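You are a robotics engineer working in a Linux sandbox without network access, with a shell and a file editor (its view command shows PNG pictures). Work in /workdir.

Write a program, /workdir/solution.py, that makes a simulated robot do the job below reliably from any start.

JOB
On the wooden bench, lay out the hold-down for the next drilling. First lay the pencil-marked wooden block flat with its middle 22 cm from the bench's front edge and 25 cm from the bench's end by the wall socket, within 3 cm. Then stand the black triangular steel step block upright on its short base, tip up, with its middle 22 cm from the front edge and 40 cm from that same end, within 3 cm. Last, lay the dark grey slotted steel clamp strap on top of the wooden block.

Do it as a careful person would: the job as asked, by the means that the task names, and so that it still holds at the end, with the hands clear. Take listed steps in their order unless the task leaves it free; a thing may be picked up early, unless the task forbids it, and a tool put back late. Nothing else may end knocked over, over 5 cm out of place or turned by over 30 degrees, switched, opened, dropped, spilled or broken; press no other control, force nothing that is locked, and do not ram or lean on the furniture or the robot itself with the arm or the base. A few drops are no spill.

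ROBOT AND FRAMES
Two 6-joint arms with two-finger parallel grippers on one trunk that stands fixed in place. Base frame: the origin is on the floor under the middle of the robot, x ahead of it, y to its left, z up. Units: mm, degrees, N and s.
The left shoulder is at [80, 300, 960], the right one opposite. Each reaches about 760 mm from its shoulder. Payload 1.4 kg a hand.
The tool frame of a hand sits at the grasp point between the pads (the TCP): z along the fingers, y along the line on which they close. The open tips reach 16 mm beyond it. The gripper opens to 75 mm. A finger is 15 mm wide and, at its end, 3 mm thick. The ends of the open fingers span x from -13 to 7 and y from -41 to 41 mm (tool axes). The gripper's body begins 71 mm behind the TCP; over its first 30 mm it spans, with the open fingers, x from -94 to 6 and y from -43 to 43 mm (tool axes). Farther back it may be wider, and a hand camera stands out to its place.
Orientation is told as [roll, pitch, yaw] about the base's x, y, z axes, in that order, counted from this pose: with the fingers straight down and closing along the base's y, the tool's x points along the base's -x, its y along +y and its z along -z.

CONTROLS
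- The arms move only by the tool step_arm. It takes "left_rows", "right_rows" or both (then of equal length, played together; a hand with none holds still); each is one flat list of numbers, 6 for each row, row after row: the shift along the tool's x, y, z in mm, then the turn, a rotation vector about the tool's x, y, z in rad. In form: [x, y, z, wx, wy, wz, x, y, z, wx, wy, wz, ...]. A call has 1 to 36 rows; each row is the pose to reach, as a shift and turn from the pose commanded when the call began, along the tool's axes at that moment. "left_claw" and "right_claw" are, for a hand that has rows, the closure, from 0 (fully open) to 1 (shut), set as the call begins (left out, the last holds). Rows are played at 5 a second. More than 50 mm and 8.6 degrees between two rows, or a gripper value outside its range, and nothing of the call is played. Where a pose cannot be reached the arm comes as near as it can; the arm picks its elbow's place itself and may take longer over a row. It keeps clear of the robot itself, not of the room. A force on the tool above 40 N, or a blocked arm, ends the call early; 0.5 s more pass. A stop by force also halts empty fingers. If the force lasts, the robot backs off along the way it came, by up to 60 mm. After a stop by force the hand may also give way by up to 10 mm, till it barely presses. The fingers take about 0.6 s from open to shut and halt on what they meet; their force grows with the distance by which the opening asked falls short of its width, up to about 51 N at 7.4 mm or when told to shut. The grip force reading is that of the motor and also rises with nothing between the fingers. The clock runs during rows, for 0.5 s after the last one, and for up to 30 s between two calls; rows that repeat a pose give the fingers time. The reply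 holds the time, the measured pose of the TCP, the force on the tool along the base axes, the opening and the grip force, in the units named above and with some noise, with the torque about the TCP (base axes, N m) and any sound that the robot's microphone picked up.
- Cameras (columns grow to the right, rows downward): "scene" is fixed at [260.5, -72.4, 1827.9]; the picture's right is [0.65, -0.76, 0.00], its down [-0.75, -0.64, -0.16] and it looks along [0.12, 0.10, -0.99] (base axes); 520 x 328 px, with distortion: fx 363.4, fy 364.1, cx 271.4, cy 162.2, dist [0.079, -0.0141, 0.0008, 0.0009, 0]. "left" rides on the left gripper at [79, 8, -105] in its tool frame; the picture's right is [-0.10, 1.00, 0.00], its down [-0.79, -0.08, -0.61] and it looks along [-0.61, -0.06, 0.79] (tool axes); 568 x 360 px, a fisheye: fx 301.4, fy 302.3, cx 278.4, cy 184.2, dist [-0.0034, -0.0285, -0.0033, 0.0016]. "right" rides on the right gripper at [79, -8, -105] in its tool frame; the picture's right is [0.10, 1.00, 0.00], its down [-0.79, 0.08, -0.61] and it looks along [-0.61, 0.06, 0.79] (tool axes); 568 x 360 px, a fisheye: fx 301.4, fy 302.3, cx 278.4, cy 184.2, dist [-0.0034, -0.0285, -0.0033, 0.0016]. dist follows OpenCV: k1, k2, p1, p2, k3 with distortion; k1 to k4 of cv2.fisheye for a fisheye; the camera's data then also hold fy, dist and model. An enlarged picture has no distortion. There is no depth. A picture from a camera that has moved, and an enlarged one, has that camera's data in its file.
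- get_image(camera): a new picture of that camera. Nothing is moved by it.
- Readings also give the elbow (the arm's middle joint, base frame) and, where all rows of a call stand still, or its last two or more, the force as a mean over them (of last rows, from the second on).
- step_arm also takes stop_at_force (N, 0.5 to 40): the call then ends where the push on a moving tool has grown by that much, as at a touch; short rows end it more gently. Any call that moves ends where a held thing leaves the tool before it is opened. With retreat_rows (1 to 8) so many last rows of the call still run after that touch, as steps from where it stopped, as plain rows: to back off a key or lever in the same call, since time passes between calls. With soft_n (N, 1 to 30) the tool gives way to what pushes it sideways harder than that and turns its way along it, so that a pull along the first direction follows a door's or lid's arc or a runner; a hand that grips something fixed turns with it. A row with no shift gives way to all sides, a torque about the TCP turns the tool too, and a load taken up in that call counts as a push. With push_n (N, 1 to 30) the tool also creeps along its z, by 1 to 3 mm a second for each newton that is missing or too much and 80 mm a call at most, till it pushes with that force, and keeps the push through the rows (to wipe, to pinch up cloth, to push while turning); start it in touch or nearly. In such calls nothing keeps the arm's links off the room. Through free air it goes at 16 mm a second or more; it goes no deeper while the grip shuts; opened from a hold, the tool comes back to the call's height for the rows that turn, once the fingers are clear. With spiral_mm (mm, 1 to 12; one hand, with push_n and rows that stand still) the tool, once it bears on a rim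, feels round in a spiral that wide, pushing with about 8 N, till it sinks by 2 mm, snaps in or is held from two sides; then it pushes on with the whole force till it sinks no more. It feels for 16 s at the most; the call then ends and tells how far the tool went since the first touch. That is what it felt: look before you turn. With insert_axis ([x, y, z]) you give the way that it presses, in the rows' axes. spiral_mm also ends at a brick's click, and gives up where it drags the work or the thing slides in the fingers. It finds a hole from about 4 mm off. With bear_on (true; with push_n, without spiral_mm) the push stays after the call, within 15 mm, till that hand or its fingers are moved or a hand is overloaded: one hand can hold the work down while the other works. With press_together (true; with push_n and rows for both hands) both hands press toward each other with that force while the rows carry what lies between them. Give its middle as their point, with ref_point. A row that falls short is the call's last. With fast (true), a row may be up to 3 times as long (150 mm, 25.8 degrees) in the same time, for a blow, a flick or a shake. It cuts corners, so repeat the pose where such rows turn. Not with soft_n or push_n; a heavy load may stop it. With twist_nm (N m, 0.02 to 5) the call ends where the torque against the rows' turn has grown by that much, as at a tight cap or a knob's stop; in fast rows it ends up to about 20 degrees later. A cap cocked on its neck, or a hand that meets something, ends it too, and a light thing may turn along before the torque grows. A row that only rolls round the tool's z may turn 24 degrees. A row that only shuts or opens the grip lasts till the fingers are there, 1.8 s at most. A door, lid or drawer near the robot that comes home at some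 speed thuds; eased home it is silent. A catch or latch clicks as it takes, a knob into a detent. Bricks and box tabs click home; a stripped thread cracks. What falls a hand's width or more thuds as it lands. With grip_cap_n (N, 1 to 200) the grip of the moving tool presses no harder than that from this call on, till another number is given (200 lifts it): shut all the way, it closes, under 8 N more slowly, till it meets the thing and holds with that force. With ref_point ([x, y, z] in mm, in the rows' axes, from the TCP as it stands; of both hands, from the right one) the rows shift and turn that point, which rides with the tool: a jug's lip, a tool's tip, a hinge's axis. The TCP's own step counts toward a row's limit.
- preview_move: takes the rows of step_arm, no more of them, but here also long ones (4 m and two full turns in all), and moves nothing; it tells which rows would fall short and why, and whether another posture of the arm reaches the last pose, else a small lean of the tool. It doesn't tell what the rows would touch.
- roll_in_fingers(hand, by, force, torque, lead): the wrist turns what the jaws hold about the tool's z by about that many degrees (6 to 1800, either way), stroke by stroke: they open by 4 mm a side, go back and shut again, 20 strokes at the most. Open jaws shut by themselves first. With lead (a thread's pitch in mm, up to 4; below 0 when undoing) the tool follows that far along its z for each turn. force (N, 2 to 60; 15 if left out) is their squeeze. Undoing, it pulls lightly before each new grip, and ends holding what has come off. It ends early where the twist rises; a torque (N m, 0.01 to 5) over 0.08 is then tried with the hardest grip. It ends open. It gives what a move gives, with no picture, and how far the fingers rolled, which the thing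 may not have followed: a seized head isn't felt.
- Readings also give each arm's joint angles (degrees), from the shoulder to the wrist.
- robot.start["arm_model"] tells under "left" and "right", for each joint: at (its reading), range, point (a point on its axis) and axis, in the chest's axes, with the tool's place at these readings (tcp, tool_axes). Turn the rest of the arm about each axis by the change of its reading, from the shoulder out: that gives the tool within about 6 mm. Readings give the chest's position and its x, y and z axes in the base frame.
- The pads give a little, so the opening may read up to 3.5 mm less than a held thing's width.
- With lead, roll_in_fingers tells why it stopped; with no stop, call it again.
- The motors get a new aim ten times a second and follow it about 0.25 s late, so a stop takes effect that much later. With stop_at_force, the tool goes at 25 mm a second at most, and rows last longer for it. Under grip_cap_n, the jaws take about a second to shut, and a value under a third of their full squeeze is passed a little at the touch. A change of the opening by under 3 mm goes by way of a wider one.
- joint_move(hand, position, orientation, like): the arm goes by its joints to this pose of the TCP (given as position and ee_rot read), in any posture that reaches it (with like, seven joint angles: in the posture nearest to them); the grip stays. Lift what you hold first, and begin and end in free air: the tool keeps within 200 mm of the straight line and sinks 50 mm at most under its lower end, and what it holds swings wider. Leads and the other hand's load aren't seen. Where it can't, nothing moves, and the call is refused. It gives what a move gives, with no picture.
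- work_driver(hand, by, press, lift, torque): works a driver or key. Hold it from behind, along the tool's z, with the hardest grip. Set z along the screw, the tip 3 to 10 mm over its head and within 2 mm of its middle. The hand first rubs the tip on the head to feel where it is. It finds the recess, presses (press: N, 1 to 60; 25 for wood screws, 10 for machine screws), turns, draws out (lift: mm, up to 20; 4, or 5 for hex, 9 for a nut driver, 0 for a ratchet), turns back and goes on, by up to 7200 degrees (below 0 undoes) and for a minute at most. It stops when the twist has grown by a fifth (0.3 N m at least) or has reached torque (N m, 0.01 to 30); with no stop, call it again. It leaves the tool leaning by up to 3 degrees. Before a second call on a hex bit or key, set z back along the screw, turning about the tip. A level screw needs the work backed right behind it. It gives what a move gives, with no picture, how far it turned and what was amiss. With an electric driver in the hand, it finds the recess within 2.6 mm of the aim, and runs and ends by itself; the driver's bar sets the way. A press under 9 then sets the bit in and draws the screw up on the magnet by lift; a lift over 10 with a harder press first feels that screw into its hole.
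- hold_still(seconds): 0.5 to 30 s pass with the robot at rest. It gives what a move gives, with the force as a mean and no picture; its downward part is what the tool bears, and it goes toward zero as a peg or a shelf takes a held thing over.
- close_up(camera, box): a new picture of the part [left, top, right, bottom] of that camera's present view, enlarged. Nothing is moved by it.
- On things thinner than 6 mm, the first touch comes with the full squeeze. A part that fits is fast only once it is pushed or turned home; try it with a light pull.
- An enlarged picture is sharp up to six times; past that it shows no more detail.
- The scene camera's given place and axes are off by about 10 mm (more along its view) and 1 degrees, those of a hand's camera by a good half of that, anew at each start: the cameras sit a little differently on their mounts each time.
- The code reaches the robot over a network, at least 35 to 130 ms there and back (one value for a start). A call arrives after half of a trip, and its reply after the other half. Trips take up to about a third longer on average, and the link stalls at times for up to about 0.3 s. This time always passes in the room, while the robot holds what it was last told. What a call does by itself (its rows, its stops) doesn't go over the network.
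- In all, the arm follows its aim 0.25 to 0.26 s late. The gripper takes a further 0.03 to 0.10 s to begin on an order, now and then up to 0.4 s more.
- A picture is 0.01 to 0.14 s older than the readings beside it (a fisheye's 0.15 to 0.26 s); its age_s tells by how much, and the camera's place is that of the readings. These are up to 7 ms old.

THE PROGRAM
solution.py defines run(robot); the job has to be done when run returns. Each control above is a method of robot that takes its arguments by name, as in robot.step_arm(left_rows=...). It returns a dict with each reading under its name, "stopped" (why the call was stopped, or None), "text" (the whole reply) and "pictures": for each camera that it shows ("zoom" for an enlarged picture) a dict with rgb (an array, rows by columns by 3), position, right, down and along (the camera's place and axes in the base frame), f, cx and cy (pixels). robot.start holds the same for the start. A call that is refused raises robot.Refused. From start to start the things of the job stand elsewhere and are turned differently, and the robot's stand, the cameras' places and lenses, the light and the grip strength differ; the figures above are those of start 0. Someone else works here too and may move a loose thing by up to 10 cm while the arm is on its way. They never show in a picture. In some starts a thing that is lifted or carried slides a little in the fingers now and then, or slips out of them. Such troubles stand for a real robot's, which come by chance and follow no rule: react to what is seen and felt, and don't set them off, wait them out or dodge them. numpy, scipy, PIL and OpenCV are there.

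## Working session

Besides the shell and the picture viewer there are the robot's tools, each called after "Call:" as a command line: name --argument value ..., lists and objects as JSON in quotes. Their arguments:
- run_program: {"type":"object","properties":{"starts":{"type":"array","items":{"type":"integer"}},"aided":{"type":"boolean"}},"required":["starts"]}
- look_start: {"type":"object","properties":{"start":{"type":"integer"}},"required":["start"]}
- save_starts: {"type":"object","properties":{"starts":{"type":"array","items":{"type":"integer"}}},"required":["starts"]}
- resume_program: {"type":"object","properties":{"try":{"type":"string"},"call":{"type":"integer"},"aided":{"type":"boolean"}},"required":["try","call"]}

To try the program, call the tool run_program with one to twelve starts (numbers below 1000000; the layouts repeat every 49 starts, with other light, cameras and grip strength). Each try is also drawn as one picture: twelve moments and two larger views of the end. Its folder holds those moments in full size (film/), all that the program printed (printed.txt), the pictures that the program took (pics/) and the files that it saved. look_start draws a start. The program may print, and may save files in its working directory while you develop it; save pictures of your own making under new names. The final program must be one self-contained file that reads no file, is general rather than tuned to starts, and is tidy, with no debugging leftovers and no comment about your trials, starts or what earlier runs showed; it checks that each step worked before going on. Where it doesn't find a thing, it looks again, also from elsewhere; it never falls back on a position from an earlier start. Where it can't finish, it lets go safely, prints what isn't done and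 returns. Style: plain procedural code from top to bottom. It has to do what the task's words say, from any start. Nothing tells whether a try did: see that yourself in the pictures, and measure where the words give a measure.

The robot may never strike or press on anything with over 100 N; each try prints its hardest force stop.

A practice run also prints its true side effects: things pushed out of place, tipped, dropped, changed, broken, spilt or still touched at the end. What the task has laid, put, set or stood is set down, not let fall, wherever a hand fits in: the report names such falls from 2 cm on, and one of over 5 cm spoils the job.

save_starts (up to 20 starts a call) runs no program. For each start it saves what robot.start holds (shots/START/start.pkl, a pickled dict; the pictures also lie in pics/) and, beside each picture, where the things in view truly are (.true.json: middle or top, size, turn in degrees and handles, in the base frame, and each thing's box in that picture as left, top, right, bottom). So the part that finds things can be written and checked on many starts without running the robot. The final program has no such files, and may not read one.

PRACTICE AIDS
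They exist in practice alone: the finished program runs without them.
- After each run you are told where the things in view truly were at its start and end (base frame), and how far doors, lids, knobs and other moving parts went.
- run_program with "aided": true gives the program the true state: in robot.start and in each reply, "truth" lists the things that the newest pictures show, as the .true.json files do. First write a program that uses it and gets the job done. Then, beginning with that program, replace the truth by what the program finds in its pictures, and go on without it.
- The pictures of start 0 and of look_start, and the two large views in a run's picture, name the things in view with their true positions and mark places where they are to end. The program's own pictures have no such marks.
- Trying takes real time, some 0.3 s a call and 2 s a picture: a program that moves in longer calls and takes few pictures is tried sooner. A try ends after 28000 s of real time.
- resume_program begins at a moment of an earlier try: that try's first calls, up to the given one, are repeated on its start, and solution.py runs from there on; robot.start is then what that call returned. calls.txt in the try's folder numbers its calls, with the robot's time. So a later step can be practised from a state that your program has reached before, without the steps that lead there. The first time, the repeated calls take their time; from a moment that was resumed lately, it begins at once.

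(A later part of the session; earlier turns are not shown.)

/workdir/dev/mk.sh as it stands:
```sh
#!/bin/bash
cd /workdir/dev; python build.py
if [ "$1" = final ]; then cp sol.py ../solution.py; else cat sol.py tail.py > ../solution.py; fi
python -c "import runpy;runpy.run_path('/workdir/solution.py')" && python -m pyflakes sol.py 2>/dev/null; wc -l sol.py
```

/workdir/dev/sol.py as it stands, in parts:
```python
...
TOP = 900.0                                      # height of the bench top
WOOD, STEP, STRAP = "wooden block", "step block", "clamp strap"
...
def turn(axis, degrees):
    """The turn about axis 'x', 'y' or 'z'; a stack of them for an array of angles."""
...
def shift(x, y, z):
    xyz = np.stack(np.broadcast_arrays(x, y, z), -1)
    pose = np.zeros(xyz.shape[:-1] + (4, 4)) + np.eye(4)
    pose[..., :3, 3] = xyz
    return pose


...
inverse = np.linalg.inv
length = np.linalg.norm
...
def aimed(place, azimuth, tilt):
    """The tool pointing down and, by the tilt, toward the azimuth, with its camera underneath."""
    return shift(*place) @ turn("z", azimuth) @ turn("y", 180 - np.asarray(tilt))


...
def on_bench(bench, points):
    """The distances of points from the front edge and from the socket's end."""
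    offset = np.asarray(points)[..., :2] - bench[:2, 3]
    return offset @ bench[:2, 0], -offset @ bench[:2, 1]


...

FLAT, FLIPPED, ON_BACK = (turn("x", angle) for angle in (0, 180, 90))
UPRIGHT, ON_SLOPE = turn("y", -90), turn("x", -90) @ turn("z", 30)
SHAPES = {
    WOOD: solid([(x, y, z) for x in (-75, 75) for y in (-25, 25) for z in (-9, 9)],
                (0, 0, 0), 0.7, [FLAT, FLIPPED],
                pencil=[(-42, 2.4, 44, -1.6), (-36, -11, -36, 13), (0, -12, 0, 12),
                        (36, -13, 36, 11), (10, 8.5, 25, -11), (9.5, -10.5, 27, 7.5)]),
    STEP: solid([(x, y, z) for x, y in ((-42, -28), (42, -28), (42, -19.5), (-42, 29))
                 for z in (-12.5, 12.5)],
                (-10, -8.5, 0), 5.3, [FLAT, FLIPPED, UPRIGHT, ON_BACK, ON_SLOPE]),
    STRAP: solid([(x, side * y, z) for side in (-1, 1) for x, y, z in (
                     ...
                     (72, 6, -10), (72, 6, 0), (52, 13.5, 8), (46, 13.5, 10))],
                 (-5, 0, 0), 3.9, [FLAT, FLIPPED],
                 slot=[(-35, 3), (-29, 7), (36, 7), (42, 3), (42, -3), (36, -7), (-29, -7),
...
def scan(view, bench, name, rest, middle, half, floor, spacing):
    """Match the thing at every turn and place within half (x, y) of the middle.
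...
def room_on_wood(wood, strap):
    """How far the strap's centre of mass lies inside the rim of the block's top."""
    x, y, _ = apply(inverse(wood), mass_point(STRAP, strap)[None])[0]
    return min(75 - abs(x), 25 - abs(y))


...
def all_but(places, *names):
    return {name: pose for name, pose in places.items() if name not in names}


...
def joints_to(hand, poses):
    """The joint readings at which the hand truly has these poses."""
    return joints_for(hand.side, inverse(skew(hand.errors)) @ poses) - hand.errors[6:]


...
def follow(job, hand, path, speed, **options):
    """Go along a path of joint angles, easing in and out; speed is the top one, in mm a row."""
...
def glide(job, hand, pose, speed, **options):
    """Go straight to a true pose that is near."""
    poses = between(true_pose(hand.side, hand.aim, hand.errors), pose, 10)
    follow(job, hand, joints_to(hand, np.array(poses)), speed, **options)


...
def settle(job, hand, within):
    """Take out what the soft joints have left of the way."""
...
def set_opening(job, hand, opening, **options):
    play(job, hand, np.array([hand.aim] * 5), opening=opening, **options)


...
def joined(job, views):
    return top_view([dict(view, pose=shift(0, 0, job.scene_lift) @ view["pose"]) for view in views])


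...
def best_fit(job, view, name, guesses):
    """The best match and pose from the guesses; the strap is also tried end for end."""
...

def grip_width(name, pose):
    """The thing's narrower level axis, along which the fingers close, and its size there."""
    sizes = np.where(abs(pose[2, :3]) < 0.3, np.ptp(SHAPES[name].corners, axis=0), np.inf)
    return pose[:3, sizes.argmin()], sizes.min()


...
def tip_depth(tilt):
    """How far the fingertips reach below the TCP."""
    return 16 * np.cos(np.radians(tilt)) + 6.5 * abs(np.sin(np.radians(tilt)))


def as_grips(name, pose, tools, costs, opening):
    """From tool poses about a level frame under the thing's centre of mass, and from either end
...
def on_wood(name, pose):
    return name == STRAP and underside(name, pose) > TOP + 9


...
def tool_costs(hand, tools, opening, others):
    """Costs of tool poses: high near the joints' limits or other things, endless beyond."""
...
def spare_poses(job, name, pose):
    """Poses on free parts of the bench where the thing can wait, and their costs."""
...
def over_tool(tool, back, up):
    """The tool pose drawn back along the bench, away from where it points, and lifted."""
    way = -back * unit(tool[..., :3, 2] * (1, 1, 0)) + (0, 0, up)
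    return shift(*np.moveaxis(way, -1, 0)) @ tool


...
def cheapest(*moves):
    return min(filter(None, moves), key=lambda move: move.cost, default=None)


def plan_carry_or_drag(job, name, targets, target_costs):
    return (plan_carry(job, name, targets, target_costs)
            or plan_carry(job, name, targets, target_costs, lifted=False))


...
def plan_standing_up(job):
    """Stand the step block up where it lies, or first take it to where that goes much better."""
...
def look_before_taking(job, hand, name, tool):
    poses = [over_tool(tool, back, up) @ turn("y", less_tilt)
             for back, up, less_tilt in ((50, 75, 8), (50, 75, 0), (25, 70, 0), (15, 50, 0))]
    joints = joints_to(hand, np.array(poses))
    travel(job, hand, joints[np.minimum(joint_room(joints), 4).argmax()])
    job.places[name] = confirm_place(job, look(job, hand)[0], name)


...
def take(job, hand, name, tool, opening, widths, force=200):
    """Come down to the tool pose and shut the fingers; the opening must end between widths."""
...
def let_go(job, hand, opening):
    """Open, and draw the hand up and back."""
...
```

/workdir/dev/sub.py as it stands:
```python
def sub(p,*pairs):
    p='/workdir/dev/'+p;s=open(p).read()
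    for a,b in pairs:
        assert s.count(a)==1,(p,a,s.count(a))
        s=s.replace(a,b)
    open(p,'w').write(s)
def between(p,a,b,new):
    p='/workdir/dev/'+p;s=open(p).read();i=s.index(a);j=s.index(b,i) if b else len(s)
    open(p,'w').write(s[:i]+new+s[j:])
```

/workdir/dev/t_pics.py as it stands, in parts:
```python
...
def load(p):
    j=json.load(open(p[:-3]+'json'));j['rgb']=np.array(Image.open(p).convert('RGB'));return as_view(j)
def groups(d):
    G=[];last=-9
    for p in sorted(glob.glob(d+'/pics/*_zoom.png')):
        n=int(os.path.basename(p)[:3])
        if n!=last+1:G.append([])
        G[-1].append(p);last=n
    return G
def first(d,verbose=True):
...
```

View /workdir/runs/035_start357/film.png

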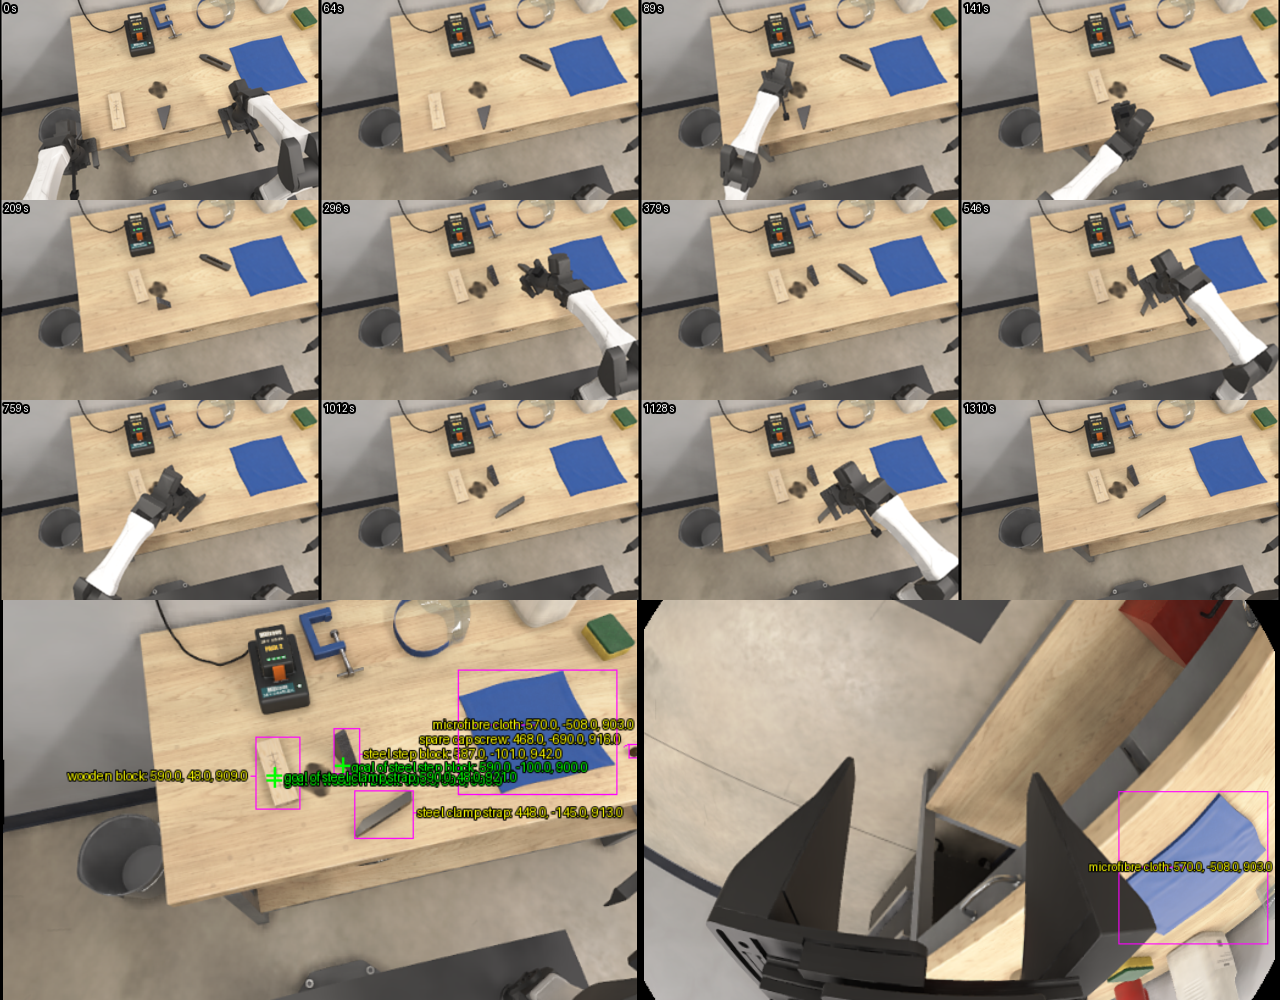

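```bash
cd /workdir; sed -n 1078,1613p solution.py
```

```text
def grips_on(name, pose):
    """Grips that hold the thing by its flat sides, their costs, and the opening to come with."""
    if name == STEP and is_upright(pose):
        back, tilt, height = combinations((2, 10), np.arange(-30, 61, 5), (48, 56))
        costs = (back / 10) ** 2 + (height - 48) / 16
    else:
        farthest = {WOOD: 66, STRAP: 51, STEP: 21}[name]
        back, tilt = combinations(np.arange(5, farthest, 7.5), np.arange(-35, 51, 5))
        height = 3 + tip_depth(tilt)
        costs = ((back - 5) / (35 if name == WOOD else 14)) ** 2
    tools = aimed((np.where(tilt < 0, back, -back), 0, height), 0, tilt)
    return as_grips(name, pose, tools, costs + ((tilt - 25) / 40) ** 2,
                    min(OPEN, grip_width(name, pose)[1] + 30))


def slanting_grips(name, pose):
    """Shallow grips at a slant to the thing, which are good enough to drag it."""
    back, tilt, slant = combinations(np.arange(-10, 51, 10), np.arange(20, 56, 4),
                                     np.arange(-50, 51, 10))
    tools = shift(-back, 0, 0) @ turn("z", slant) @ aimed((-6, 0, 8 + tip_depth(tilt)), 0, tilt)
    return as_grips(name, pose, tools, (back / 25) ** 2 + (slant / 20) ** 2, OPEN)


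def on_wood(name, pose):
    return name == STRAP and underside(name, pose) > TOP + 9


def obstacles(job, name, pose):
    """The things that a hand must keep off while it holds this one at the pose."""
    return all_but(job.places, name, WOOD if on_wood(name, pose) else None)


def tool_costs(hand, tools, opening, others):
    """Costs of tool poses: high near the joints' limits or other things, endless beyond."""
    room = joint_room(joints_to(hand, tools))
    costs = np.where(room > 2, np.maximum(10 - room, 0) ** 2 / 16, np.inf)
    near = np.zeros(room.shape, bool)
    for pose in others.values():
        near |= length(tools[..., :2, 3] - pose[:2, 3], axis=-1) < 260
    near = np.argwhere(near & (room > 2))
    for first in range(0, len(near), 2000):
        batch = tuple(near[first:first + 2000].T)
        free = gap(apply(tools[batch], hand_points(opening)), others)
        costs[batch] += np.where(free > 4, np.maximum(20 - free, 0) ** 2 / 60, np.inf)
    return costs


def spun(pose, place, yaw):
    """The resting thing, turned by yaw and with its middle over the place."""
    return (shift(place[..., 0], place[..., 1], 0) @ turn("z", yaw)
            @ shift(-pose[0, 3], -pose[1, 3], 0) @ pose)


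def crowding(name, poses, others):
    free = gap(apply(poses, SHAPES[name].outline), others)
    return np.where(free > 10, np.maximum(35 - free, 0) ** 2 / 150, np.inf)


def goal_poses(job, name, pose):
    """The poses at which the thing counts as put in its place, and their costs."""
    if name == STRAP:
        wood = job.places[WOOD]
        along, off = combinations(np.arange(-24, 25, 8), np.arange(0, 360, 5))
        places = (wood @ shift(along, 0, 0))[:, :2, 3]
        poses = spun(pose, places, heading(wood[:3, 0]) - heading(pose[:3, 0]) + off)
        poses = shift(0, 0, TOP + 18 - underside(name, pose)) @ poses
        costs = (along / 14) ** 2 + (wrapped(2 * off) / 2 / 8) ** 2
        return poses, costs + crowding(name, poses, obstacles(job, name, poses[0]))
    goal = bench_point(job.bench, *GOALS[name])
    short, toward, yaw = combinations(SHORT_OF_GOAL, np.arange(120, 241, 30), np.arange(0, 360, 6))
    poses = spun(pose, goal + short[:, None] * turn("z", toward)[:, :2, 0], yaw)
    costs = (short / 6) ** 2 + crowding(name, poses, all_but(job.places, name))
    if name == WOOD:
        # Pointing between the shoulders, the block takes the strap lengthwise from either hand.
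        costs += (wrapped(2 * (heading(poses[:, :3, 0]) - heading(goal - (60, 0)) - 10)) / 50) ** 2
    once = (short > 0) | (toward == 180)
    return poses[once], costs[once]


def spare_poses(job, name, pose):
    """Poses on free parts of the bench where the thing can wait, and their costs."""
    depth, along, yaw = combinations(np.arange(80, 201, 40), np.arange(80, 601, 40),
                                     np.arange(0, 360, 15))
    poses = spun(shift(0, 0, TOP - underside(name, pose)) @ pose,
                 bench_point(job.bench, depth, along), yaw)
    outline = apply(poses, SHAPES[name].outline)
    cells = np.moveaxis(outline[..., :2] - MAP_CORNER, -1, 0)
    costs = (length(poses[:, :2, 3] - pose[:2, 3], axis=1) / 150
             + crowding(name, poses, all_but(job.places, name))
             + 6 * (map_coordinates(job.free_radius, cells, order=0).min(1) < 8))
    for other in all_but(GOALS, name):
        nearest = length(outline[..., :2] - bench_point(job.bench, *GOALS[other]), axis=-1).min(1)
        costs += np.maximum(100 - nearest, 0) / 5 * (not in_place(job, other))
    moved = length(outline - apply(pose, SHAPES[name].outline), axis=-1).max(1) > 45
    return poses[moved & (costs < 20)], costs[moved & (costs < 20)]


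def onward_costs(job, name, pose, spares):
    """What it costs to take the thing from each spare pose to its goal in one go."""
    grips, grip_costs, opening = grips_on(name, pose)
    goals, goal_costs = goal_poses(job, name, pose)
    others, best = all_but(job.places, name), np.full(len(spares), np.inf)
    for hand in job.hands.values():
        placing = tool_costs(hand, goals[:, None] @ grips, opening, obstacles(job, name, goals[0]))
        ending = grip_costs + (placing + goal_costs[:, None]).min(0)
        good = np.argsort(ending)[:40]
        best = np.minimum(best, (tool_costs(hand, spares[:, None] @ grips[good], opening, others)
                                 + ending[good]).min(1))
    return best


def carry_path(job, hand, name, start, end, grip, opening, lifted):
    """The thing's poses on a low way from over the start to over the end, or None."""
    others, part = all_but(job.places, name), np.linspace(0, 1, 25)
    way = end[:2, 3] - start[:2, 3]
    yaw = heading((end @ inverse(start))[:3, 0])
    floors = [underside(name, start), underside(name, end)]
    points = np.vstack([SHAPES[name].outline, apply(grip, hand_points(opening))])
    for height in (max(floors) + 20, TOP + 44) if lifted else (TOP,):
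        for bow in (0, 50, -50, 100, -100, 150, -150):
            places = (start[:2, 3] + part[:, None] * way
                      + bow * np.sin(np.pi * part)[:, None] * unit(way[::-1] * (-1, 1)))
            poses = shift(0, 0, height - floors[0]) @ spun(start, places, yaw * part)
            depth, along = on_bench(job.bench, places)
            free = gap(apply(poses, points), others)
            if (joint_room(joints_to(hand, poses @ grip)).min() > 0.5
                    and free.min() >= min(14, free[0] - 1, free[-1] - 1)
                    and depth.min() >= min(40, depth[0]) and along.min() >= min(40, along[0])
                    and depth.max() <= max(260, depth[0])):
                return poses
    return None


def over_tool(tool, back, up):
    """The tool pose drawn back along the bench, away from where it points, and lifted."""
    way = -back * unit(tool[..., :3, 2] * (1, 1, 0)) + (0, 0, up)
    return shift(*np.moveaxis(way, -1, 0)) @ tool


def best_move(job, name, start, grips, grip_costs, targets, target_costs, opening, lifted):
    """The cheapest way to carry the thing to one of the targets, or None.

    grip_costs holds, for each hand, the cost of taking the thing with each grip.
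    """
    others, sides, totals = obstacles(job, name, targets[0]), list(job.hands), []
    best = np.argsort(target_costs)[:700]
    targets, target_costs = targets[best], target_costs[best]
    for side in sides:
        good = np.isfinite(grip_costs[side])
        total = np.full((len(targets), len(grips)), np.inf)
        tools = targets[:, None] @ grips[good]
        total[:, good] = (tool_costs(job.hands[side], tools, opening, others)
                          + grip_costs[side][good] + target_costs[:, None])
        totals.append(total)
    totals = np.array(totals)
    for index in np.argsort(totals, None)[:300]:
        side, target, grip = np.unravel_index(index, totals.shape)
        if not np.isfinite(totals[side, target, grip]):
            break
        hand = job.hands[sides[side]]
        path = carry_path(job, hand, name, start, targets[target], grips[grip], opening, lifted)
        if path is not None:
            return SimpleNamespace(do=carry, name=name, hand=hand, grip=grips[grip], path=path,
                                   end=targets[target], opening=opening, lifted=lifted,
                                   cost=totals[side, target, grip])
    return None


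def taking_costs(job, name, tools, opening):
    """For each hand, what it costs to come down to each tool pose."""
    others = obstacles(job, name, job.places[name])
    return {side: np.maximum(*(tool_costs(hand, poses, opening, others)
                               for poses in (tools, over_tool(tools, 15, 45))))
            for side, hand in job.hands.items()}


def plan_carry(job, name, targets, target_costs, lifted=True):
    pose = job.places[name]
    grips, costs, opening = (grips_on if lifted else slanting_grips)(name, pose)
    costs += job.troubles * np.random.default_rng(job.troubles).random(len(costs))   # try another
    costs = {side: costs + taking
             for side, taking in taking_costs(job, name, pose @ grips, opening).items()}
    return best_move(job, name, pose, grips, costs, targets, target_costs, opening, lifted)


def cheapest(*moves):
    return min(filter(None, moves), key=lambda move: move.cost, default=None)


def plan_carry_or_drag(job, name, targets, target_costs):
    return (plan_carry(job, name, targets, target_costs)
            or plan_carry(job, name, targets, target_costs, lifted=False))


def plan_relay(job, name, later, lifted=True):
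    """To a spare place from which the thing can go to its goal once the bench is as in later."""
    pose = job.places[name]
    spares, costs = spare_poses(job, name, pose)
    costs += RELAY_COST + onward_costs(later, name, pose, spares)
    return plan_carry(job, name, spares, costs, lifted)


def plan_to_goal(job, name):
    """Straight to the goal, or to a spare place from which that goes much better."""
    direct = plan_carry(job, name, *goal_poses(job, name, job.places[name]))
    if direct and (direct.cost < RELAY_COST + 2 or job.moves[name] > 1):
        return direct
    return cheapest(direct, plan_relay(job, name, job))


def plan_hooking(job):
    """For a strap that is too far for any grip: draw it nearer with the fingertips in its slot."""
    pose, others = job.places[STRAP], all_but(job.places, STRAP)
    hand = nearest_hand(job, pose[:3, 3])
    way = pose[:2, 3] - shoulder(hand.side)[:2]
    if length(way) < 500:
        return None
    along, tilt, slant = combinations((-22, 29), np.arange(30, 56, 5), np.arange(-20, 21, 10))
    x, y, z = (pose[:3, 3] + along[:, None] * pose[:3, 0]).T
    tools = aimed((x, y, z + 16), heading(way) + slant, tilt) @ shift(*-HOOK)
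    ends = over_tool(tools, HOOK_STROKE, -HOOK_DEPTH)
    drawn = shift(0, 0, HOOK_DEPTH) @ ends @ inverse(tools) @ pose
    costs = (abs(slant) / 10 + tilt / 10 + crowding(STRAP, drawn, others)
             + np.where(apply(ends, hand_points(0))[..., 2].min(-1) > TOP + 7, 0, np.inf)
             + sum(tool_costs(hand, poses, 0, others)
                   for poses in (tools, ends, over_tool(tools, 15, 45))))
    best = costs.argmin()
    if not np.isfinite(costs[best]):
        return None
    return SimpleNamespace(do=hook, name=STRAP, hand=hand, grip=inverse(pose) @ tools[best],
                           end=drawn[best], cost=costs[best])


def imagined(job, places):
    return SimpleNamespace(**dict(vars(job), places=places))


def tipped_up(pose, parts):
    """The lying step block's poses as it tips up about the lower edge of its base."""
    base = apply(pose, SHAPES[STEP].corners[SHAPES[STEP].corners[:, 0] < 0])
    hinge = base[base[:, 2] < base[:, 2].min() + 3].mean(0)
    axis = unit(np.cross(pose[:3, 0], (0, 0, 1)))
    angle = np.degrees(np.arccos(pose[2, 0]))
    hinges = [nudged(shift(*hinge), np.r_[0, 0, 0, axis * angle * part]) for part in parts]
    return np.array(hinges) @ shift(*-hinge) @ pose


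PINCH, FINGERTIP = np.array([[26.5, -19.3, 0.0]]), np.array([1.0, 0.0, 14.0])
PINCH_OPENING = 55.0


def stood_up(pose):
    """Where the lying step block comes to stand: two thirds of the way up, it swings in under
    the fingers."""
    leaning, upright = tipped_up(pose, (2 / 3, 1))
    x, y, _ = (apply(leaning, PINCH) - apply(upright, PINCH))[0]
    return shift(x, y, 0) @ upright


def pinches(pose):
    """Ways to pinch the lying step block near its tip and raise that till the block stands:
    rows of tool poses in the block's own frame, and their costs."""
    own = apply(inverse(pose), np.minimum(apply(pose, PINCH), (np.inf, np.inf, TOP + 9)))
    tips = apply(tipped_up(pose, np.linspace(0, 2 / 3, 7)), own)[:, 0]
    rise = apply(stood_up(pose), own)[0, 2] + 3 - tips[-1, 2]
    tips = np.vstack([tips, tips[-1] + (0, 0, rise)])
    if abs(pose[2, 2]) > 0.7:
        # On its side, it swivels only between the very fingertips, best if the hand leans back.
        slant, first, last = combinations((2, 7), 45, (62, 55, 48))
        pointing, costs = 180 - slant * np.sign(pose[2, 2]), (slant - 2) / 5 + (62 - last) / 5
    else:
        pointing, first = combinations((0, 180), np.arange(0, 46, 9))
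        last, costs = first, ((first - 25) / 30) ** 2
    tilts = first[:, None] + (last - first)[:, None] * np.interp(range(8), (1, 6), (0, 1))
    tools = aimed(tips.T, heading(pose[:3, 0]) + pointing[:, None], tilts)
    return inverse(pose) @ tools @ shift(*-FINGERTIP), costs


def standing_up_costs(job, poses):
    """For each pose that the lying block may be moved to: what each pinch costs each hand."""
    pose, others = job.places[STEP], all_but(job.places, STEP)
    paths, costs = pinches(pose)
    tools = poses[:, None, None] @ paths[:, (0, 3, 7)]
    stood = poses @ inverse(pose) @ stood_up(pose)
    depth, along = on_bench(job.bench, stood[:, :3, 3])
    at_goal = length(stood[:, :2, 3] - bench_point(job.bench, *GOALS[STEP]), axis=1) < 12
    onward = np.where(at_goal, 0, onward_costs(job, STEP, stood_up(pose), stood) / 2)
    well_on_bench = (depth > 35) & (depth < 300) & (along > 35)
    onward += np.where(well_on_bench, crowding(STEP, stood, others), np.inf)
    return np.stack([
        costs + onward[:, None] + tool_costs(hand, tools, PINCH_OPENING, others).max(2)
        + tool_costs(hand, over_tool(tools[:, :, 0], 15, 45), PINCH_OPENING, others)
        for hand in job.hands.values()], 1)


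def plan_standing_up(job):
    """Stand the step block up where it lies, or first take it to where that goes much better."""
    pose, here = job.places[STEP], None
    costs = standing_up_costs(job, pose[None])[0]
    if np.isfinite(costs.min()):
        side, choice = np.unravel_index(costs.argmin(), costs.shape)
        here = SimpleNamespace(do=stand_up, name=STEP, hand=list(job.hands.values())[side],
                               pinch=pinches(pose)[0][choice], cost=costs.min())
        if here.cost < 2 or job.moves[STEP] > 1:
            return here
    spares, costs = spare_poses(job, STEP, pose)
    costs += 1 + standing_up_costs(job, spares).min((1, 2))
    return cheapest(here, plan_carry_or_drag(job, STEP, spares, costs))


# ---------------------------------------------------------------- handling the things

def confirm_place(job, view, name):
    """The thing's pose; it must still be where it was. After some troubles the hands have
    looked for it too, and a weaker match will do."""
    match, pose = fit_resting(view_for(job, view, name), name, job.places[name], loath=0.001)
    if (match < FOUND_NEAR[name] * (0.75 if name == job.doubted and job.troubles > 2 else 1)
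            or length(pose[:3, 3] - job.places[name][:3, 3]) > 13):
        job.doubted = name
        raise Trouble(f"the {name} is no longer where it was")
    return pose


def look_before_taking(job, hand, name, tool):
    poses = [over_tool(tool, back, up) @ turn("y", less_tilt)
             for back, up, less_tilt in ((50, 75, 8), (50, 75, 0), (25, 70, 0), (15, 50, 0))]
    joints = joints_to(hand, np.array(poses))
    travel(job, hand, joints[np.minimum(joint_room(joints), 4).argmax()])
    job.places[name] = confirm_place(job, look(job, hand)[0], name)


def come_down(job, hand, name, tool, opening):
    glide(job, hand, over_tool(tool, 15, 45), 20, opening=opening)
    glide(job, hand, over_tool(tool, 0, 25), 12)
    settle(job, hand, 3)
    confirm_place(job, glance(job, hand), name)
    glide(job, hand, tool, 8)
    if length(off_aim(hand)) > 9:
        raise Trouble(f"the fingers met something on the way to the {name}")
    settle(job, hand, 2)


def take(job, hand, name, tool, opening, widths, force=200):
    """Come down to the tool pose and shut the fingers; the opening must end between widths."""
    come_down(job, hand, name, tool, opening)
    set_opening(job, hand, 0, grip_cap_n=force)
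    if not widths[0] < hand.width < widths[1]:
        raise Trouble(f"the fingers did not get hold of the {name}")
    hand.holds = name


def check_hold(hand, least):
    if hand.width < least:
        name, hand.holds = hand.holds, None
        raise Trouble(f"the {name} slipped out of the fingers")


def rest_on_bench(job, hand, tool):
    """Let the bench take the held thing's weight, and go down from the tool pose till it does."""
    hand.bias = np.zeros(6)
    for depth in range(8, 130, 8):
        glide(job, hand, shift(0, 0, -depth) @ tool, 4, load=0.0)
        if off_aim(hand)[2] > 5:
            break
    hand.holds = None


def let_go(job, hand, opening):
    """Open, and draw the hand up and back."""
    set_opening(job, hand, opening, grip_cap_n=200)
    hand.load = 0.0
    tool = believed(hand)
    glide(job, hand, over_tool(tool, 10, 30), 10)
    restart_from_reading(hand)                   # in opening, the robot may have eased its aim
    glide(job, hand, over_tool(tool, 35, 70), 20, opening=OPEN)


def carry(job, move):
    hand, name = move.hand, move.name
    look_before_taking(job, hand, name, job.places[name] @ move.grip)
    _, width = grip_width(name, job.places[name])
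    take(job, hand, name, job.places[name] @ move.grip, move.opening,
         (12 if name == STEP else width - 9, width + 4 if move.lifted else OPEN - 5))
    least_width = min(width, hand.width) - 8
    hand.load_point = mass_point(name, inverse(move.grip))
    if move.lifted:
        glide(job, hand, move.path[0] @ move.grip, 8, load=SHAPES[name].weight)
        settle(job, hand, 5)
        check_hold(hand, least_width)
    job.places[name] = move.end
    follow(job, hand, joints_to(hand, move.path @ move.grip), 18)
    if move.lifted:
        settle(job, hand, 3)
        glide(job, hand, shift(0, 0, 4) @ move.end @ move.grip, 6)
    check_hold(hand, least_width)
    rest_on_bench(job, hand, move.end @ move.grip)
    let_go(job, hand, move.opening)


def hook(job, move):
    """Dip the shut fingertips into the strap's slot and draw it along the bench."""
    hand = move.hand
    look_before_taking(job, hand, STRAP, job.places[STRAP] @ move.grip)
    tool = job.places[STRAP] @ move.grip
    come_down(job, hand, STRAP, tool, 0)
    hand.load_point, job.places[STRAP] = HOOK, move.end
    glide(job, hand, over_tool(tool, 0, -HOOK_DEPTH), 4, load=-2.0)
    glide(job, hand, over_tool(tool, HOOK_STROKE, -HOOK_DEPTH), 8)
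    glide(job, hand, over_tool(tool, HOOK_STROKE, 6), 4, load=0.0)
    let_go(job, hand, 0)


def stand_up(job, move):
    """Pinch the step block near its tip and raise that; its base stays on the bench."""
    hand = move.hand
    look_before_taking(job, hand, STEP, job.places[STEP] @ move.pinch[0])
    take(job, hand, STEP, job.places[STEP] @ move.pinch[0], PINCH_OPENING, (12, 30), force=13)
    # Ease the grip and go on by a stair's depth, so that the fingertip sits well in a stair.
    tools = job.places[STEP] @ shift(-4.5, 0, 0) @ move.pinch
    set_opening(job, hand, hand.width + 2)
    glide(job, hand, tools[0], 2)
    set_opening(job, hand, 0)
    hand.load_point = FINGERTIP
    follow(job, hand, joints_to(hand, tools[:3]), 7, load=4.0)
    job.places[STEP] = stood_up(job.places[STEP])
    follow(job, hand, joints_to(hand, tools[3:-1]), 10)
    glide(job, hand, tools[-1], 6, load=5.0)
    if off_aim(hand)[2] < -1:                    # it still leans: pull harder
        glide(job, hand, shift(0, 0, 3) @ tools[-1], 3, load=6.5)
    check_hold(hand, 7)
    rest_on_bench(job, hand, tools[-1])
    let_go(job, hand, PINCH_OPENING)


def withdraw(job):
    """Put down what a hand still holds, open it and take it out of the way."""
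    note(job, job.robot.hold_still(seconds=1))
    for hand in job.hands.values():
        if hand.holds and hand.width > 3:
            rest_on_bench(job, hand, believed(hand))
        hand.holds = None
        if hand.width < OPEN - 3 or believed(hand)[2, 3] < TOP + 60:
            let_go(job, hand, min(OPEN, max(hand.width + 30, 55)))
        park(job, hand)


# ---------------------------------------------------------------- the job

def in_place(job, name):
    if name not in job.places:
        return False
    pose = job.places[name]
    if name == STRAP:
        return WOOD in job.places and room_on_wood(job.places[WOOD], pose) > 12
    return (length(pose[:2, 3] - bench_point(job.bench, *GOALS[name])) < 23
            and (name == WOOD or is_upright(pose)))


def plan_aside(job, name):
    return plan_carry_or_drag(job, name, *spare_poses(job, name, job.places[name]))


def plan_stage(job, name):
    """The move that brings the thing a stage nearer to its goal, or None."""
    if name == STEP and not is_upright(job.places[name]):
        return plan_standing_up(job)
    if job.troubles > 2 and not on_wood(name, job.places[name]):      # try from another place
        return plan_relay(job, name, job, lifted=False) or plan_to_goal(job, name)
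    return plan_to_goal(job, name) or plan_relay(job, name, job, lifted=False)


def next_move(job, name):
    """The next move for the thing, or one that makes way for it, or None."""
    if name not in job.places:
        raise Trouble(f"the {name} is not to be found")
    strap = job.places.get(STRAP)
    if name == WOOD and strap is not None and on_wood(STRAP, strap):
        return plan_aside(job, STRAP)
    if name == STEP and strap is not None and not job.moves[STRAP] and not in_place(job, STRAP):
        goal = bench_point(job.bench, *GOALS[STEP])
        stood = resting(STEP, UPRIGHT, *goal, heading(job.bench[:3, 1]))
        later = imagined(job, {**job.places, STEP: stood})
        if not plan_to_goal(later, STRAP):       # fetch it while there is room to do so
            move = plan_relay(job, STRAP, later) or plan_relay(job, STRAP, later, lifted=False)
            if move:
                return move
    move = plan_stage(job, name)
    loose = [other for other in all_but(job.places, name) if not in_place(job, other)]
    for gone in [[other] for other in loose] + [loose] * (len(loose) > 1):
        if not move and plan_stage(imagined(job, all_but(job.places, *gone)), name):
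            move = plan_aside(job, min(gone, key=job.moves.get))
    return plan_hooking(job) if name == STRAP and not move else move


def work_on(job, name):
    move = next_move(job, name)
    if not move:
        raise Trouble(f"the arms have no way to bring the {name} to its place")
    move.do(job, move)
    job.moves[move.name] += 1


def not_done(job):
    return [name for name in (WOOD, STEP, STRAP) if not in_place(job, name)]


def attempt(job, step, *arguments):
    """Do a step; where it does not work, say so and count that."""
    try:
        step(job, *arguments)
    except (Trouble, job.robot.Refused) as trouble:
        print("Trouble:", trouble)
        job.troubles += 1
        return False
    return True


def run(robot):
    job = SimpleNamespace(
        robot=robot, hands={side: new_hand(robot.start, side) for side in SIDE},
        scene=as_view(robot.start["pictures"]["scene"]), scene_lift=0.0,
        bench=None, end_found=False, has_bearings=False, grain=None, free_radius=None,
        places={}, moves=dict.fromkeys(SHAPES, 0), troubles=0, doubted=None)
    for hand in job.hands.values():
        attempt(job, leave_start, hand)
    for rounds_left in range(24, -1, -1):
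        ready = attempt(job, withdraw) and attempt(job, survey)
        if ready and not not_done(job):
            print("Done: the block, the step block and the strap are in their places.")
            return
        if job.troubles > 5 or not rounds_left:
            break
        if ready and attempt(job, work_on, not_done(job)[0]):
            job.troubles, job.doubted = 0, None
    attempt(job, withdraw)
    print("Not done, or not seen to be in its place:", ", ".join(not_done(job) or SHAPES))
```

```bash
cd /workdir/dev; python - <<'E'
from sub import *
sub('parts/30_things.py',
('''FLAT, FLIPPED, ON_BACK = (turn("x", angle) for angle in (0, 180, 90))''',
 '''FLAT, FLIPPED, ON_SIDE, ON_OTHER_SIDE = (turn("x", angle) for angle in (0, 180, 90, -90))'''),
('UPRIGHT, ON_BACK, ON_SLOPE]','UPRIGHT, ON_SIDE, ON_SLOPE]'),
('3.9, [FLAT, FLIPPED],','3.9, [FLAT, FLIPPED, ON_SIDE, ON_OTHER_SIDE],'))
sub('parts/60_plan.py',
('''def grip_width(name, pose):''','''def is_flat(pose):
    return abs(pose[2, 2]) > 0.7


def grip_width(name, pose):'''),
('''    if abs(pose[2, 2]) > 0.7:
        # On its side, it swivels''','''    if is_flat(pose):
        # Lying flat, it swivels'''),
('''    if length(way) < 500:
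''','''    if length(way) < 500 or not is_flat(pose):
'''),
('''    return cheapest(here, plan_carry_or_drag(job, STEP, spares, costs))
''','''    return cheapest(here, plan_carry_or_drag(job, STEP, spares, costs))


ROLL_OPENING = 50.0


def rolls(pose):
    """Ways to grip the strap that stands on its narrow side and roll it past its tipping point:
    rows of tool poses in the strap's own frame, the last one drawn back, and their costs."""
    tilt = np.array([-20, 0, 15, 30])
    grips, costs, _ = as_grips(STRAP, pose, aimed((0, 0, 13 + tip_depth(tilt)), 0, tilt),
                               (tilt / 30) ** 2, ROLL_OPENING)
    up, way = np.sign(pose[2, 1]), np.array([[-1], [1]])
    hinges = shift(0, -13.5 * up, 10 * way)
    rolled = hinges @ turn("x", up * way * np.linspace(0, 52, 5)) @ inverse(hinges)
    paths = (rolled[:, None] @ grips[:, None]).reshape(-1, 5, 4, 4)
    return (np.concatenate([paths, paths[:, -1:] @ shift(0, 0, -30)], 1),
            np.r_[costs, costs + 3])             # it had better land with its top up


def rolling_costs(job, poses):
    """For each pose that the strap may be moved to: what each roll costs each hand."""
    others = all_but(job.places, STRAP)
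    paths, costs = rolls(job.places[STRAP])
    tools = poses[:, None, None] @ paths[:, (0, 4, 5)]
    tools = np.concatenate([tools, over_tool(tools[:, :, :1], 15, 45)], 2)
    return np.stack([costs + tool_costs(hand, tools, ROLL_OPENING, others).max(2)
                     for hand in job.hands.values()], 1)


def plan_laying_flat(job):
    """Roll the strap off its narrow side where it is, or first take it to where that can be done."""
    pose = job.places[STRAP]
    costs = rolling_costs(job, pose[None])[0]
    if (np.isfinite(costs.min()) and not on_wood(STRAP, pose)
            and min(on_bench(job.bench, pose[:3, 3])) > 50):
        side, choice = np.unravel_index(costs.argmin(), costs.shape)
        return SimpleNamespace(do=lay_flat, name=STRAP, hand=list(job.hands.values())[side],
                               roll=rolls(pose)[0][choice], cost=costs.min())
    spares, costs = spare_poses(job, STRAP, pose)
    return plan_carry_or_drag(job, STRAP, spares, costs + rolling_costs(job, spares).min((1, 2)))
'''))
sub('parts/70_job.py',
('''def withdraw(job):''','''def lay_flat(job, move):
    """Roll the strap about its lower edge till it leans on one finger, and draw that out."""
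    hand = move.hand
    look_before_taking(job, hand, STRAP, job.places[STRAP] @ move.roll[0])
    tools = job.places[STRAP] @ move.roll
    take(job, hand, STRAP, tools[0], ROLL_OPENING, (12, 24))
    follow(job, hand, joints_to(hand, tools[:-1]), 14)
    settle(job, hand, 3)
    set_opening(job, hand, 28)
    hand.holds = None
    del job.places[STRAP]                        # it has to be found anew
    glide(job, hand, tools[-1], 4)
    let_go(job, hand, 28)


def withdraw(job):'''),
('''        return WOOD in job.places and room_on_wood(job.places[WOOD], pose) > 12
''','''        return is_flat(pose) and WOOD in job.places and room_on_wood(job.places[WOOD], pose) > 12
'''),
('''        return plan_standing_up(job)
''','''        return plan_standing_up(job)
    if name == STRAP and not is_flat(job.places[name]):
        return plan_laying_flat(job)
'''))
E
./mk.sh final; awk 'length>100{print FILENAME": "FNR}' sol.py; cat tail.py; grep -n "" ../runs/035_start357/calls.txt | sed -n '150,200p' | cut -d: -f2 | tr '\n' ';'
cat > t_edge.py <<'E'
from t_end import *
d='../runs/'+sys.argv[1]
job,top,_=first(d);G=groups(d)
for g in G:
    top=joined(job,[load(p) for p in g]);o=os.path.basename(g[0])[:3]
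    for i,rest in enumerate(SHAPES[STRAP].rests):
        m,p=best_fit(SimpleNamespace(**{**vars(job),'places':{}}),top,STRAP,scan(top,job.bench,STRAP,rest,np.array((520,-30)),(290,460),TOP,2.5))
        o+='  %.2f %s'%(m,p[:2,3].round())
    print(o,flush=True)
E
timeout 500 python t_edge.py 035_start357 | head -12
```

```text
1674 sol.py
sol.py: 1420


# ======== development logging (not part of the final program)
import sys as _sys, pickle as _pk, time as _time, traceback as _tb
_LOG=[];_S=SimpleNamespace(t=0,truth={},job=None)
_TN={WOOD:'wooden block',STEP:'steel step block',STRAP:'steel clamp strap'}
np.set_printoptions(suppress=True,linewidth=200,precision=1)
class _Proxy:
    def __init__(s,r):
        s._r=r;s.start=dict(r.start);s.Refused=r.Refused
        if 'scene' not in (s.start.get('pictures') or {}): s.start['pictures']=r.get_image(camera='scene')['pictures']
        _LOG.append(('start',{},s.start))
    def __getattr__(s,n):
        def f(**k):
            r=getattr(s._r,n)(**k);_LOG.append((n,k,r));_S.t=r.get('t',_S.t)
            if r.get('truth'): _S.truth.update({t['name']:t for t in r['truth']})
            if n=='step_arm':
                h=_S.job.hands['left' if 'left_rows' in k else 'right']
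                rd=pose_read(r,h.side);q=joints_for(h.side,rd)
                print(f"   #{len(_LOG)-1} {_S.t:.0f}s {h.side[0]} n{len(k[h.side+'_rows'])//6}",true_pose(h.side,q,h.errors)[:3,3],'off',rd[:3,3]-tool_at(h.side,h.aim)[:3,3],'dq',q-h.aim,'w',r[h.side+'_grip_width'],'L%.1f'%h.load,'F%.0f'%length(r[h.side+'_wrist_force']),r['stopped'] or '',file=_S.mv)
            elif n=='joint_move': print('   JM',r['text'][-200:].replace('\n',' ') if r['stopped'] else '',r[k['hand']+'_position'],np.array(k['position']),file=_S.mv)
            return r
        return f
def _p(*a): print(f'#{len(_LOG)-1}',*a);print('>>',*a,file=_S.mv)
def _wrap(name,after=None,before=None):
    f=globals()[name]
    def g(*a,**k):
        if before: before(*a,**k)
        t=_time.process_time();r=f(*a,**k)
        if after: _S.dt=_time.process_time()-t;after(r,*a,**k)
        return r
    globals()[name]=g
def _desc(job,n,P):
    return '%s %.0f,%.0f z%.0f y%.0f r%d'%(n[:4] if n!=STRAP else 'strp',*on_bench(job.bench,P[:3,3]),underside(n,P)-TOP,heading(P[:3,2 if is_upright(P) else 0]),np.argmax([r[2,:3]@P[2,:3] for r in SHAPES[n].rests]))
def _places(r,job,*a): _p('PLACES',' | '.join(_desc(job,n,P) for n,P in job.places.items()))
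def _tr(job,n):
    if not _S.truth: return ''
    t=_S.truth.get(_TN[n])
    return t and f"T{t['centre']} y{t['yaw']} t{t['tilt']} {t['foot_top_z']}"
def _setjob(job,*a): _S.job=job
_wrap('leave_start',before=_setjob)
_wrap('survey',_places);_wrap('get_bearings',lambda r,job:(_p('bench',job.bench[:2,3],'%.1f'%heading(job.bench[:3,0]),'lift %.0f'%job.scene_lift)))
_wrap('look',lambda r,job,h:_p('look',h.side[0],r[1],'m%.2f'%h.mount_match,h.errors[6:]))
_wrap('next_move',lambda m,job,n:m and (_p('PINCH',m.hand.side,'c%.1f'%m.cost,'%.0fs'%_S.dt) if hasattr(m,'pinch') else _p('RAKE',m.hand.side,_desc(job,m.name,m.end),'c%.0f'%m.cost) if m.do is hook else _p('MOVE',m.hand.side,_desc(job,m.name,m.end),'c%.0f t%.0f'%(m.cost,np.degrees(np.arcsin(-(m.end@m.grip)[2,0]))),'' if m.lifted else 'drag','h%.0f'%(underside(m.name,m.path[0])-TOP),'%.0fs'%_S.dt)))
_wrap('best_fit',lambda r,job,v,n,g:print('   fit',n,'%.2f'%r[0],r[1] is not None and _desc(job,n,r[1]),file=_S.mv))
_wrap('take',lambda r,job,h,n,*a,**k:_p('took w',h.width,off_aim(h),_tr(job,n)))
_wrap('rest_on_bench',lambda r,job,h,*a:_p('down w',h.width,off_aim(h),_tr(job,_S.n)),lambda job,h,*a:(setattr(_S,'n',h.holds),_p('over w',h.width,off_aim(h),_tr(job,h.holds))))
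_ST=[]
def _keep(tag,job,h,n,view,P): _ST.append(dict(tag=tag,call=len(_LOG)-1,name=n,view=dict(view,rgb=view['rgb'].astype(np.uint8)),expected=P,tool=believed(h),width=h.width,truth=_S.truth.get(_TN[n]),places=dict(job.places),bench=job.bench))
_wrap('glance',lambda v,job,h:setattr(_S,'view',v))
_cst=confirm_place
def confirm_place(job,v,n):
    m,P=fit_resting(view_for(job,v,n),n,job.places[n],0.001);h=min(job.hands.values(),key=lambda h:length(believed(h)[:3,3]-P[:3,3]))
    _keep('pre',job,h,n,v,job.places[n]);_p('pre %.2f'%m,difference(P,job.places[n])[[0,1,5]])
    return _cst(job,v,n)
_run=run
def run(robot):
    _sys.stdout=open('out.txt','w',buffering=1);_S.mv=open('mv.txt','w',buffering=1)
    try: _run(_Proxy(robot))
    except Exception: _tb.print_exc(file=_sys.stdout)
    _pk.dump(_LOG,open('log.pkl','wb'));_pk.dump(_ST,open('st.pkl','wb'))
150 276.1 s get_image;151 279.6 s step_arm;152 281.1 s step_arm;153 282.2 s hold_still;154 282.2 s get_image;155 284.0 s step_arm;156 285.8 s step_arm;157 288.1 s step_arm;158 292.4 s step_arm;159 294.0 s hold_still;160 295.6 s step_arm;161 297.3 s step_arm;162 298.9 s step_arm;163 305.8 s step_arm;164 306.6 s joint_move;165 306.6 s close_up;166 306.7 s close_up;167 306.8 s close_up;168 306.8 s close_up;169 306.9 s close_up;170 307.0 s close_up;171 307.0 s close_up;172 307.1 s close_up;173 318.4 s step_arm;174 319.5 s hold_still;175 319.5 s get_image;176 323.0 s hold_still;177 329.9 s step_arm;178 330.0 s close_up;179 330.1 s close_up;180 330.2 s close_up;181 330.2 s close_up;182 330.3 s close_up;183 330.3 s close_up;184 330.4 s close_up;185 330.4 s close_up;186 337.8 s step_arm;187 338.8 s hold_still;188 338.9 s get_image;189 343.8 s step_arm;190 344.9 s hold_still;191 344.9 s get_image;192 350.5 s step_arm;193 351.6 s hold_still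;194 351.6 s get_image;195 359.7 s step_arm;196 366.8 s step_arm;197 367.8 s hold_still;198 367.8 s get_image;199 371.2 s hold_still;200 378.2 s step_arm;012  0.96 [ 634. -305.]  0.89 [ 632. -305.]  0.95 [ 631. -303.]  0.86 [ 631. -303.]
060  0.96 [ 634. -305.]  0.89 [ 632. -305.]  0.95 [ 631. -303.]  0.87 [ 631. -303.]
093  0.96 [ 634. -305.]  0.89 [ 632. -305.]  0.95 [ 631. -303.]  0.86 [ 631. -303.]
129  0.96 [ 634. -305.]  0.89 [ 632. -305.]  0.95 [ 631. -303.]  0.86 [ 631. -303.]
166  0.96 [ 634. -305.]  0.89 [ 632. -305.]  0.95 [ 631. -303.]  0.87 [ 631. -303.]
193  0.72 [ 582. -277.]  0.74 [ 582. -277.]  0.96 [ 581. -277.]  0.80 [ 580. -276.]
207  0.73 [ 581. -278.]  0.74 [ 582. -277.]  0.96 [ 581. -277.]  0.81 [ 580. -276.]
232  0.72 [ 582. -277.]  0.75 [ 582. -277.]  0.95 [ 581. -277.]  0.80 [ 581. -276.]
266  0.47 [ 492. -146.]  0.44 [ 489. -144.]  0.95 [ 488. -147.]  0.81 [ 489. -148.]
287  0.45 [ 492. -148.]  0.44 [ 488. -144.]  0.96 [ 488. -147.]  0.81 [ 489. -148.]
307  0.41 [ 488. -144.]  0.44 [ 490. -145.]  0.96 [ 488. -147.]  0.81 [ 489. -148.]
328  0.44 [ 487. -143.]  0.44 [ 488. -143.]  0.96 [ 488. -147.]  0.81 [ 489. -148.]Traceback (most recent call last):
  File "/workdir/dev/t_edge.py", line 9, in <module>
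    print(o,flush=True)
    ~~~~~^^^^^^^^^^^^^^
BrokenPipeError: [Errno 32] Broken pipe
Exception ignored on flushing sys.stdout:
BrokenPipeError: [Errno 32] Broken pipe
```

```bash
cd /workdir/dev; python - <<'E'
from sub import *
sub('parts/60_plan.py',
('"""Roll the strap off its narrow side where it is, or first take it to where that can be done."""',
 '"""Roll the strap off its narrow side where it is, or first take it to where that goes."""'))
E
./mk.sh final; awk 'length>100{print FILENAME": "FNR}' sol.py; grep -c "plan_laying_flat\|ON_OTHER_SIDE" sol.py
cat > t_edge2.py <<'E'
from t_end import *
k,n=int(sys.argv[1]),int(sys.argv[2])
fs=[f for f in sorted(glob.glob('/tmp/maps/0[23]*.pkl')) if f[10:13] in('023','024','025','027','033','034')]
for f in fs[k::n]:
    job,rgb,meta=pickle.load(open(f,'rb'));top=dict(meta,rgb=rgb.astype(np.float32))
    p=job.places[STRAP];j=SimpleNamespace(**{**vars(job),'places':{}})
    m=[best_fit(j,top,STRAP,scan(top,job.bench,STRAP,rest,p[:2,3],(20,20),TOP,2.5))[0] for rest in SHAPES[STRAP].rests]
    print('%.2f/%.2f%s'%(max(m[:2]),max(m[2:]),'!' if max(m[2:])>max(m[:2]) else ''),end=' ',flush=True)
E
(OMP_NUM_THREADS=1 timeout 540 python t_edge2.py 0 2 > /tmp/m0.txt 2>&1 & OMP_NUM_THREADS=1 timeout 540 python t_edge2.py 1 2 > /tmp/m1.txt 2>&1; wait); cat /tmp/m0.txt /tmp/m1.txt
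```

```text
1674 sol.py
4
0.96/0.93 0.84/0.86! 0.95/0.87 0.90/0.92! 0.99/0.70 0.93/0.92 0.96/0.88 0.92/0.91 0.97/0.86 0.97/0.64 0.98/0.83 0.95/0.83 0.94/0.79 0.96/0.83 0.93/0.90 0.99/0.62 0.94/0.84 0.97/0.84 0.85/0.43 0.92/0.88 0.97/0.70 0.99/0.79 0.94/0.89 0.94/0.91 0.93/0.90 0.98/0.67 0.92/0.94! 0.81/0.83! 0.92/0.88 0.96/0.40 0.99/0.35 0.97/0.67 0.89/0.90! 0.98/0.54 0.92/0.93! 0.94/0.92 0.97/0.86 0.96/0.89 0.91/0.92! 0.92/0.91 0.99/0.45 0.91/0.89 0.95/0.86 0.76/0.83! 0.99/0.79 0.96/0.40 0.98/0.75 0.93/0.88 0.96/0.68 0.94/0.89 0.96/0.92 0.93/0.52 0.95/0.92 0.94/0.89 0.98/0.84 0.95/0.93 0.93/0.88 0.96/0.86 0.96/0.81 0.90/0.92! 0.96/0.38 0.98/0.91 0.92/0.83 0.96/0.88 0.96/0.69 0.96/0.95 0.86/0.93! 0.90/0.93! 0.96/0.67 0.97/0.89 0.86/0.91! 0.95/0.81 
```

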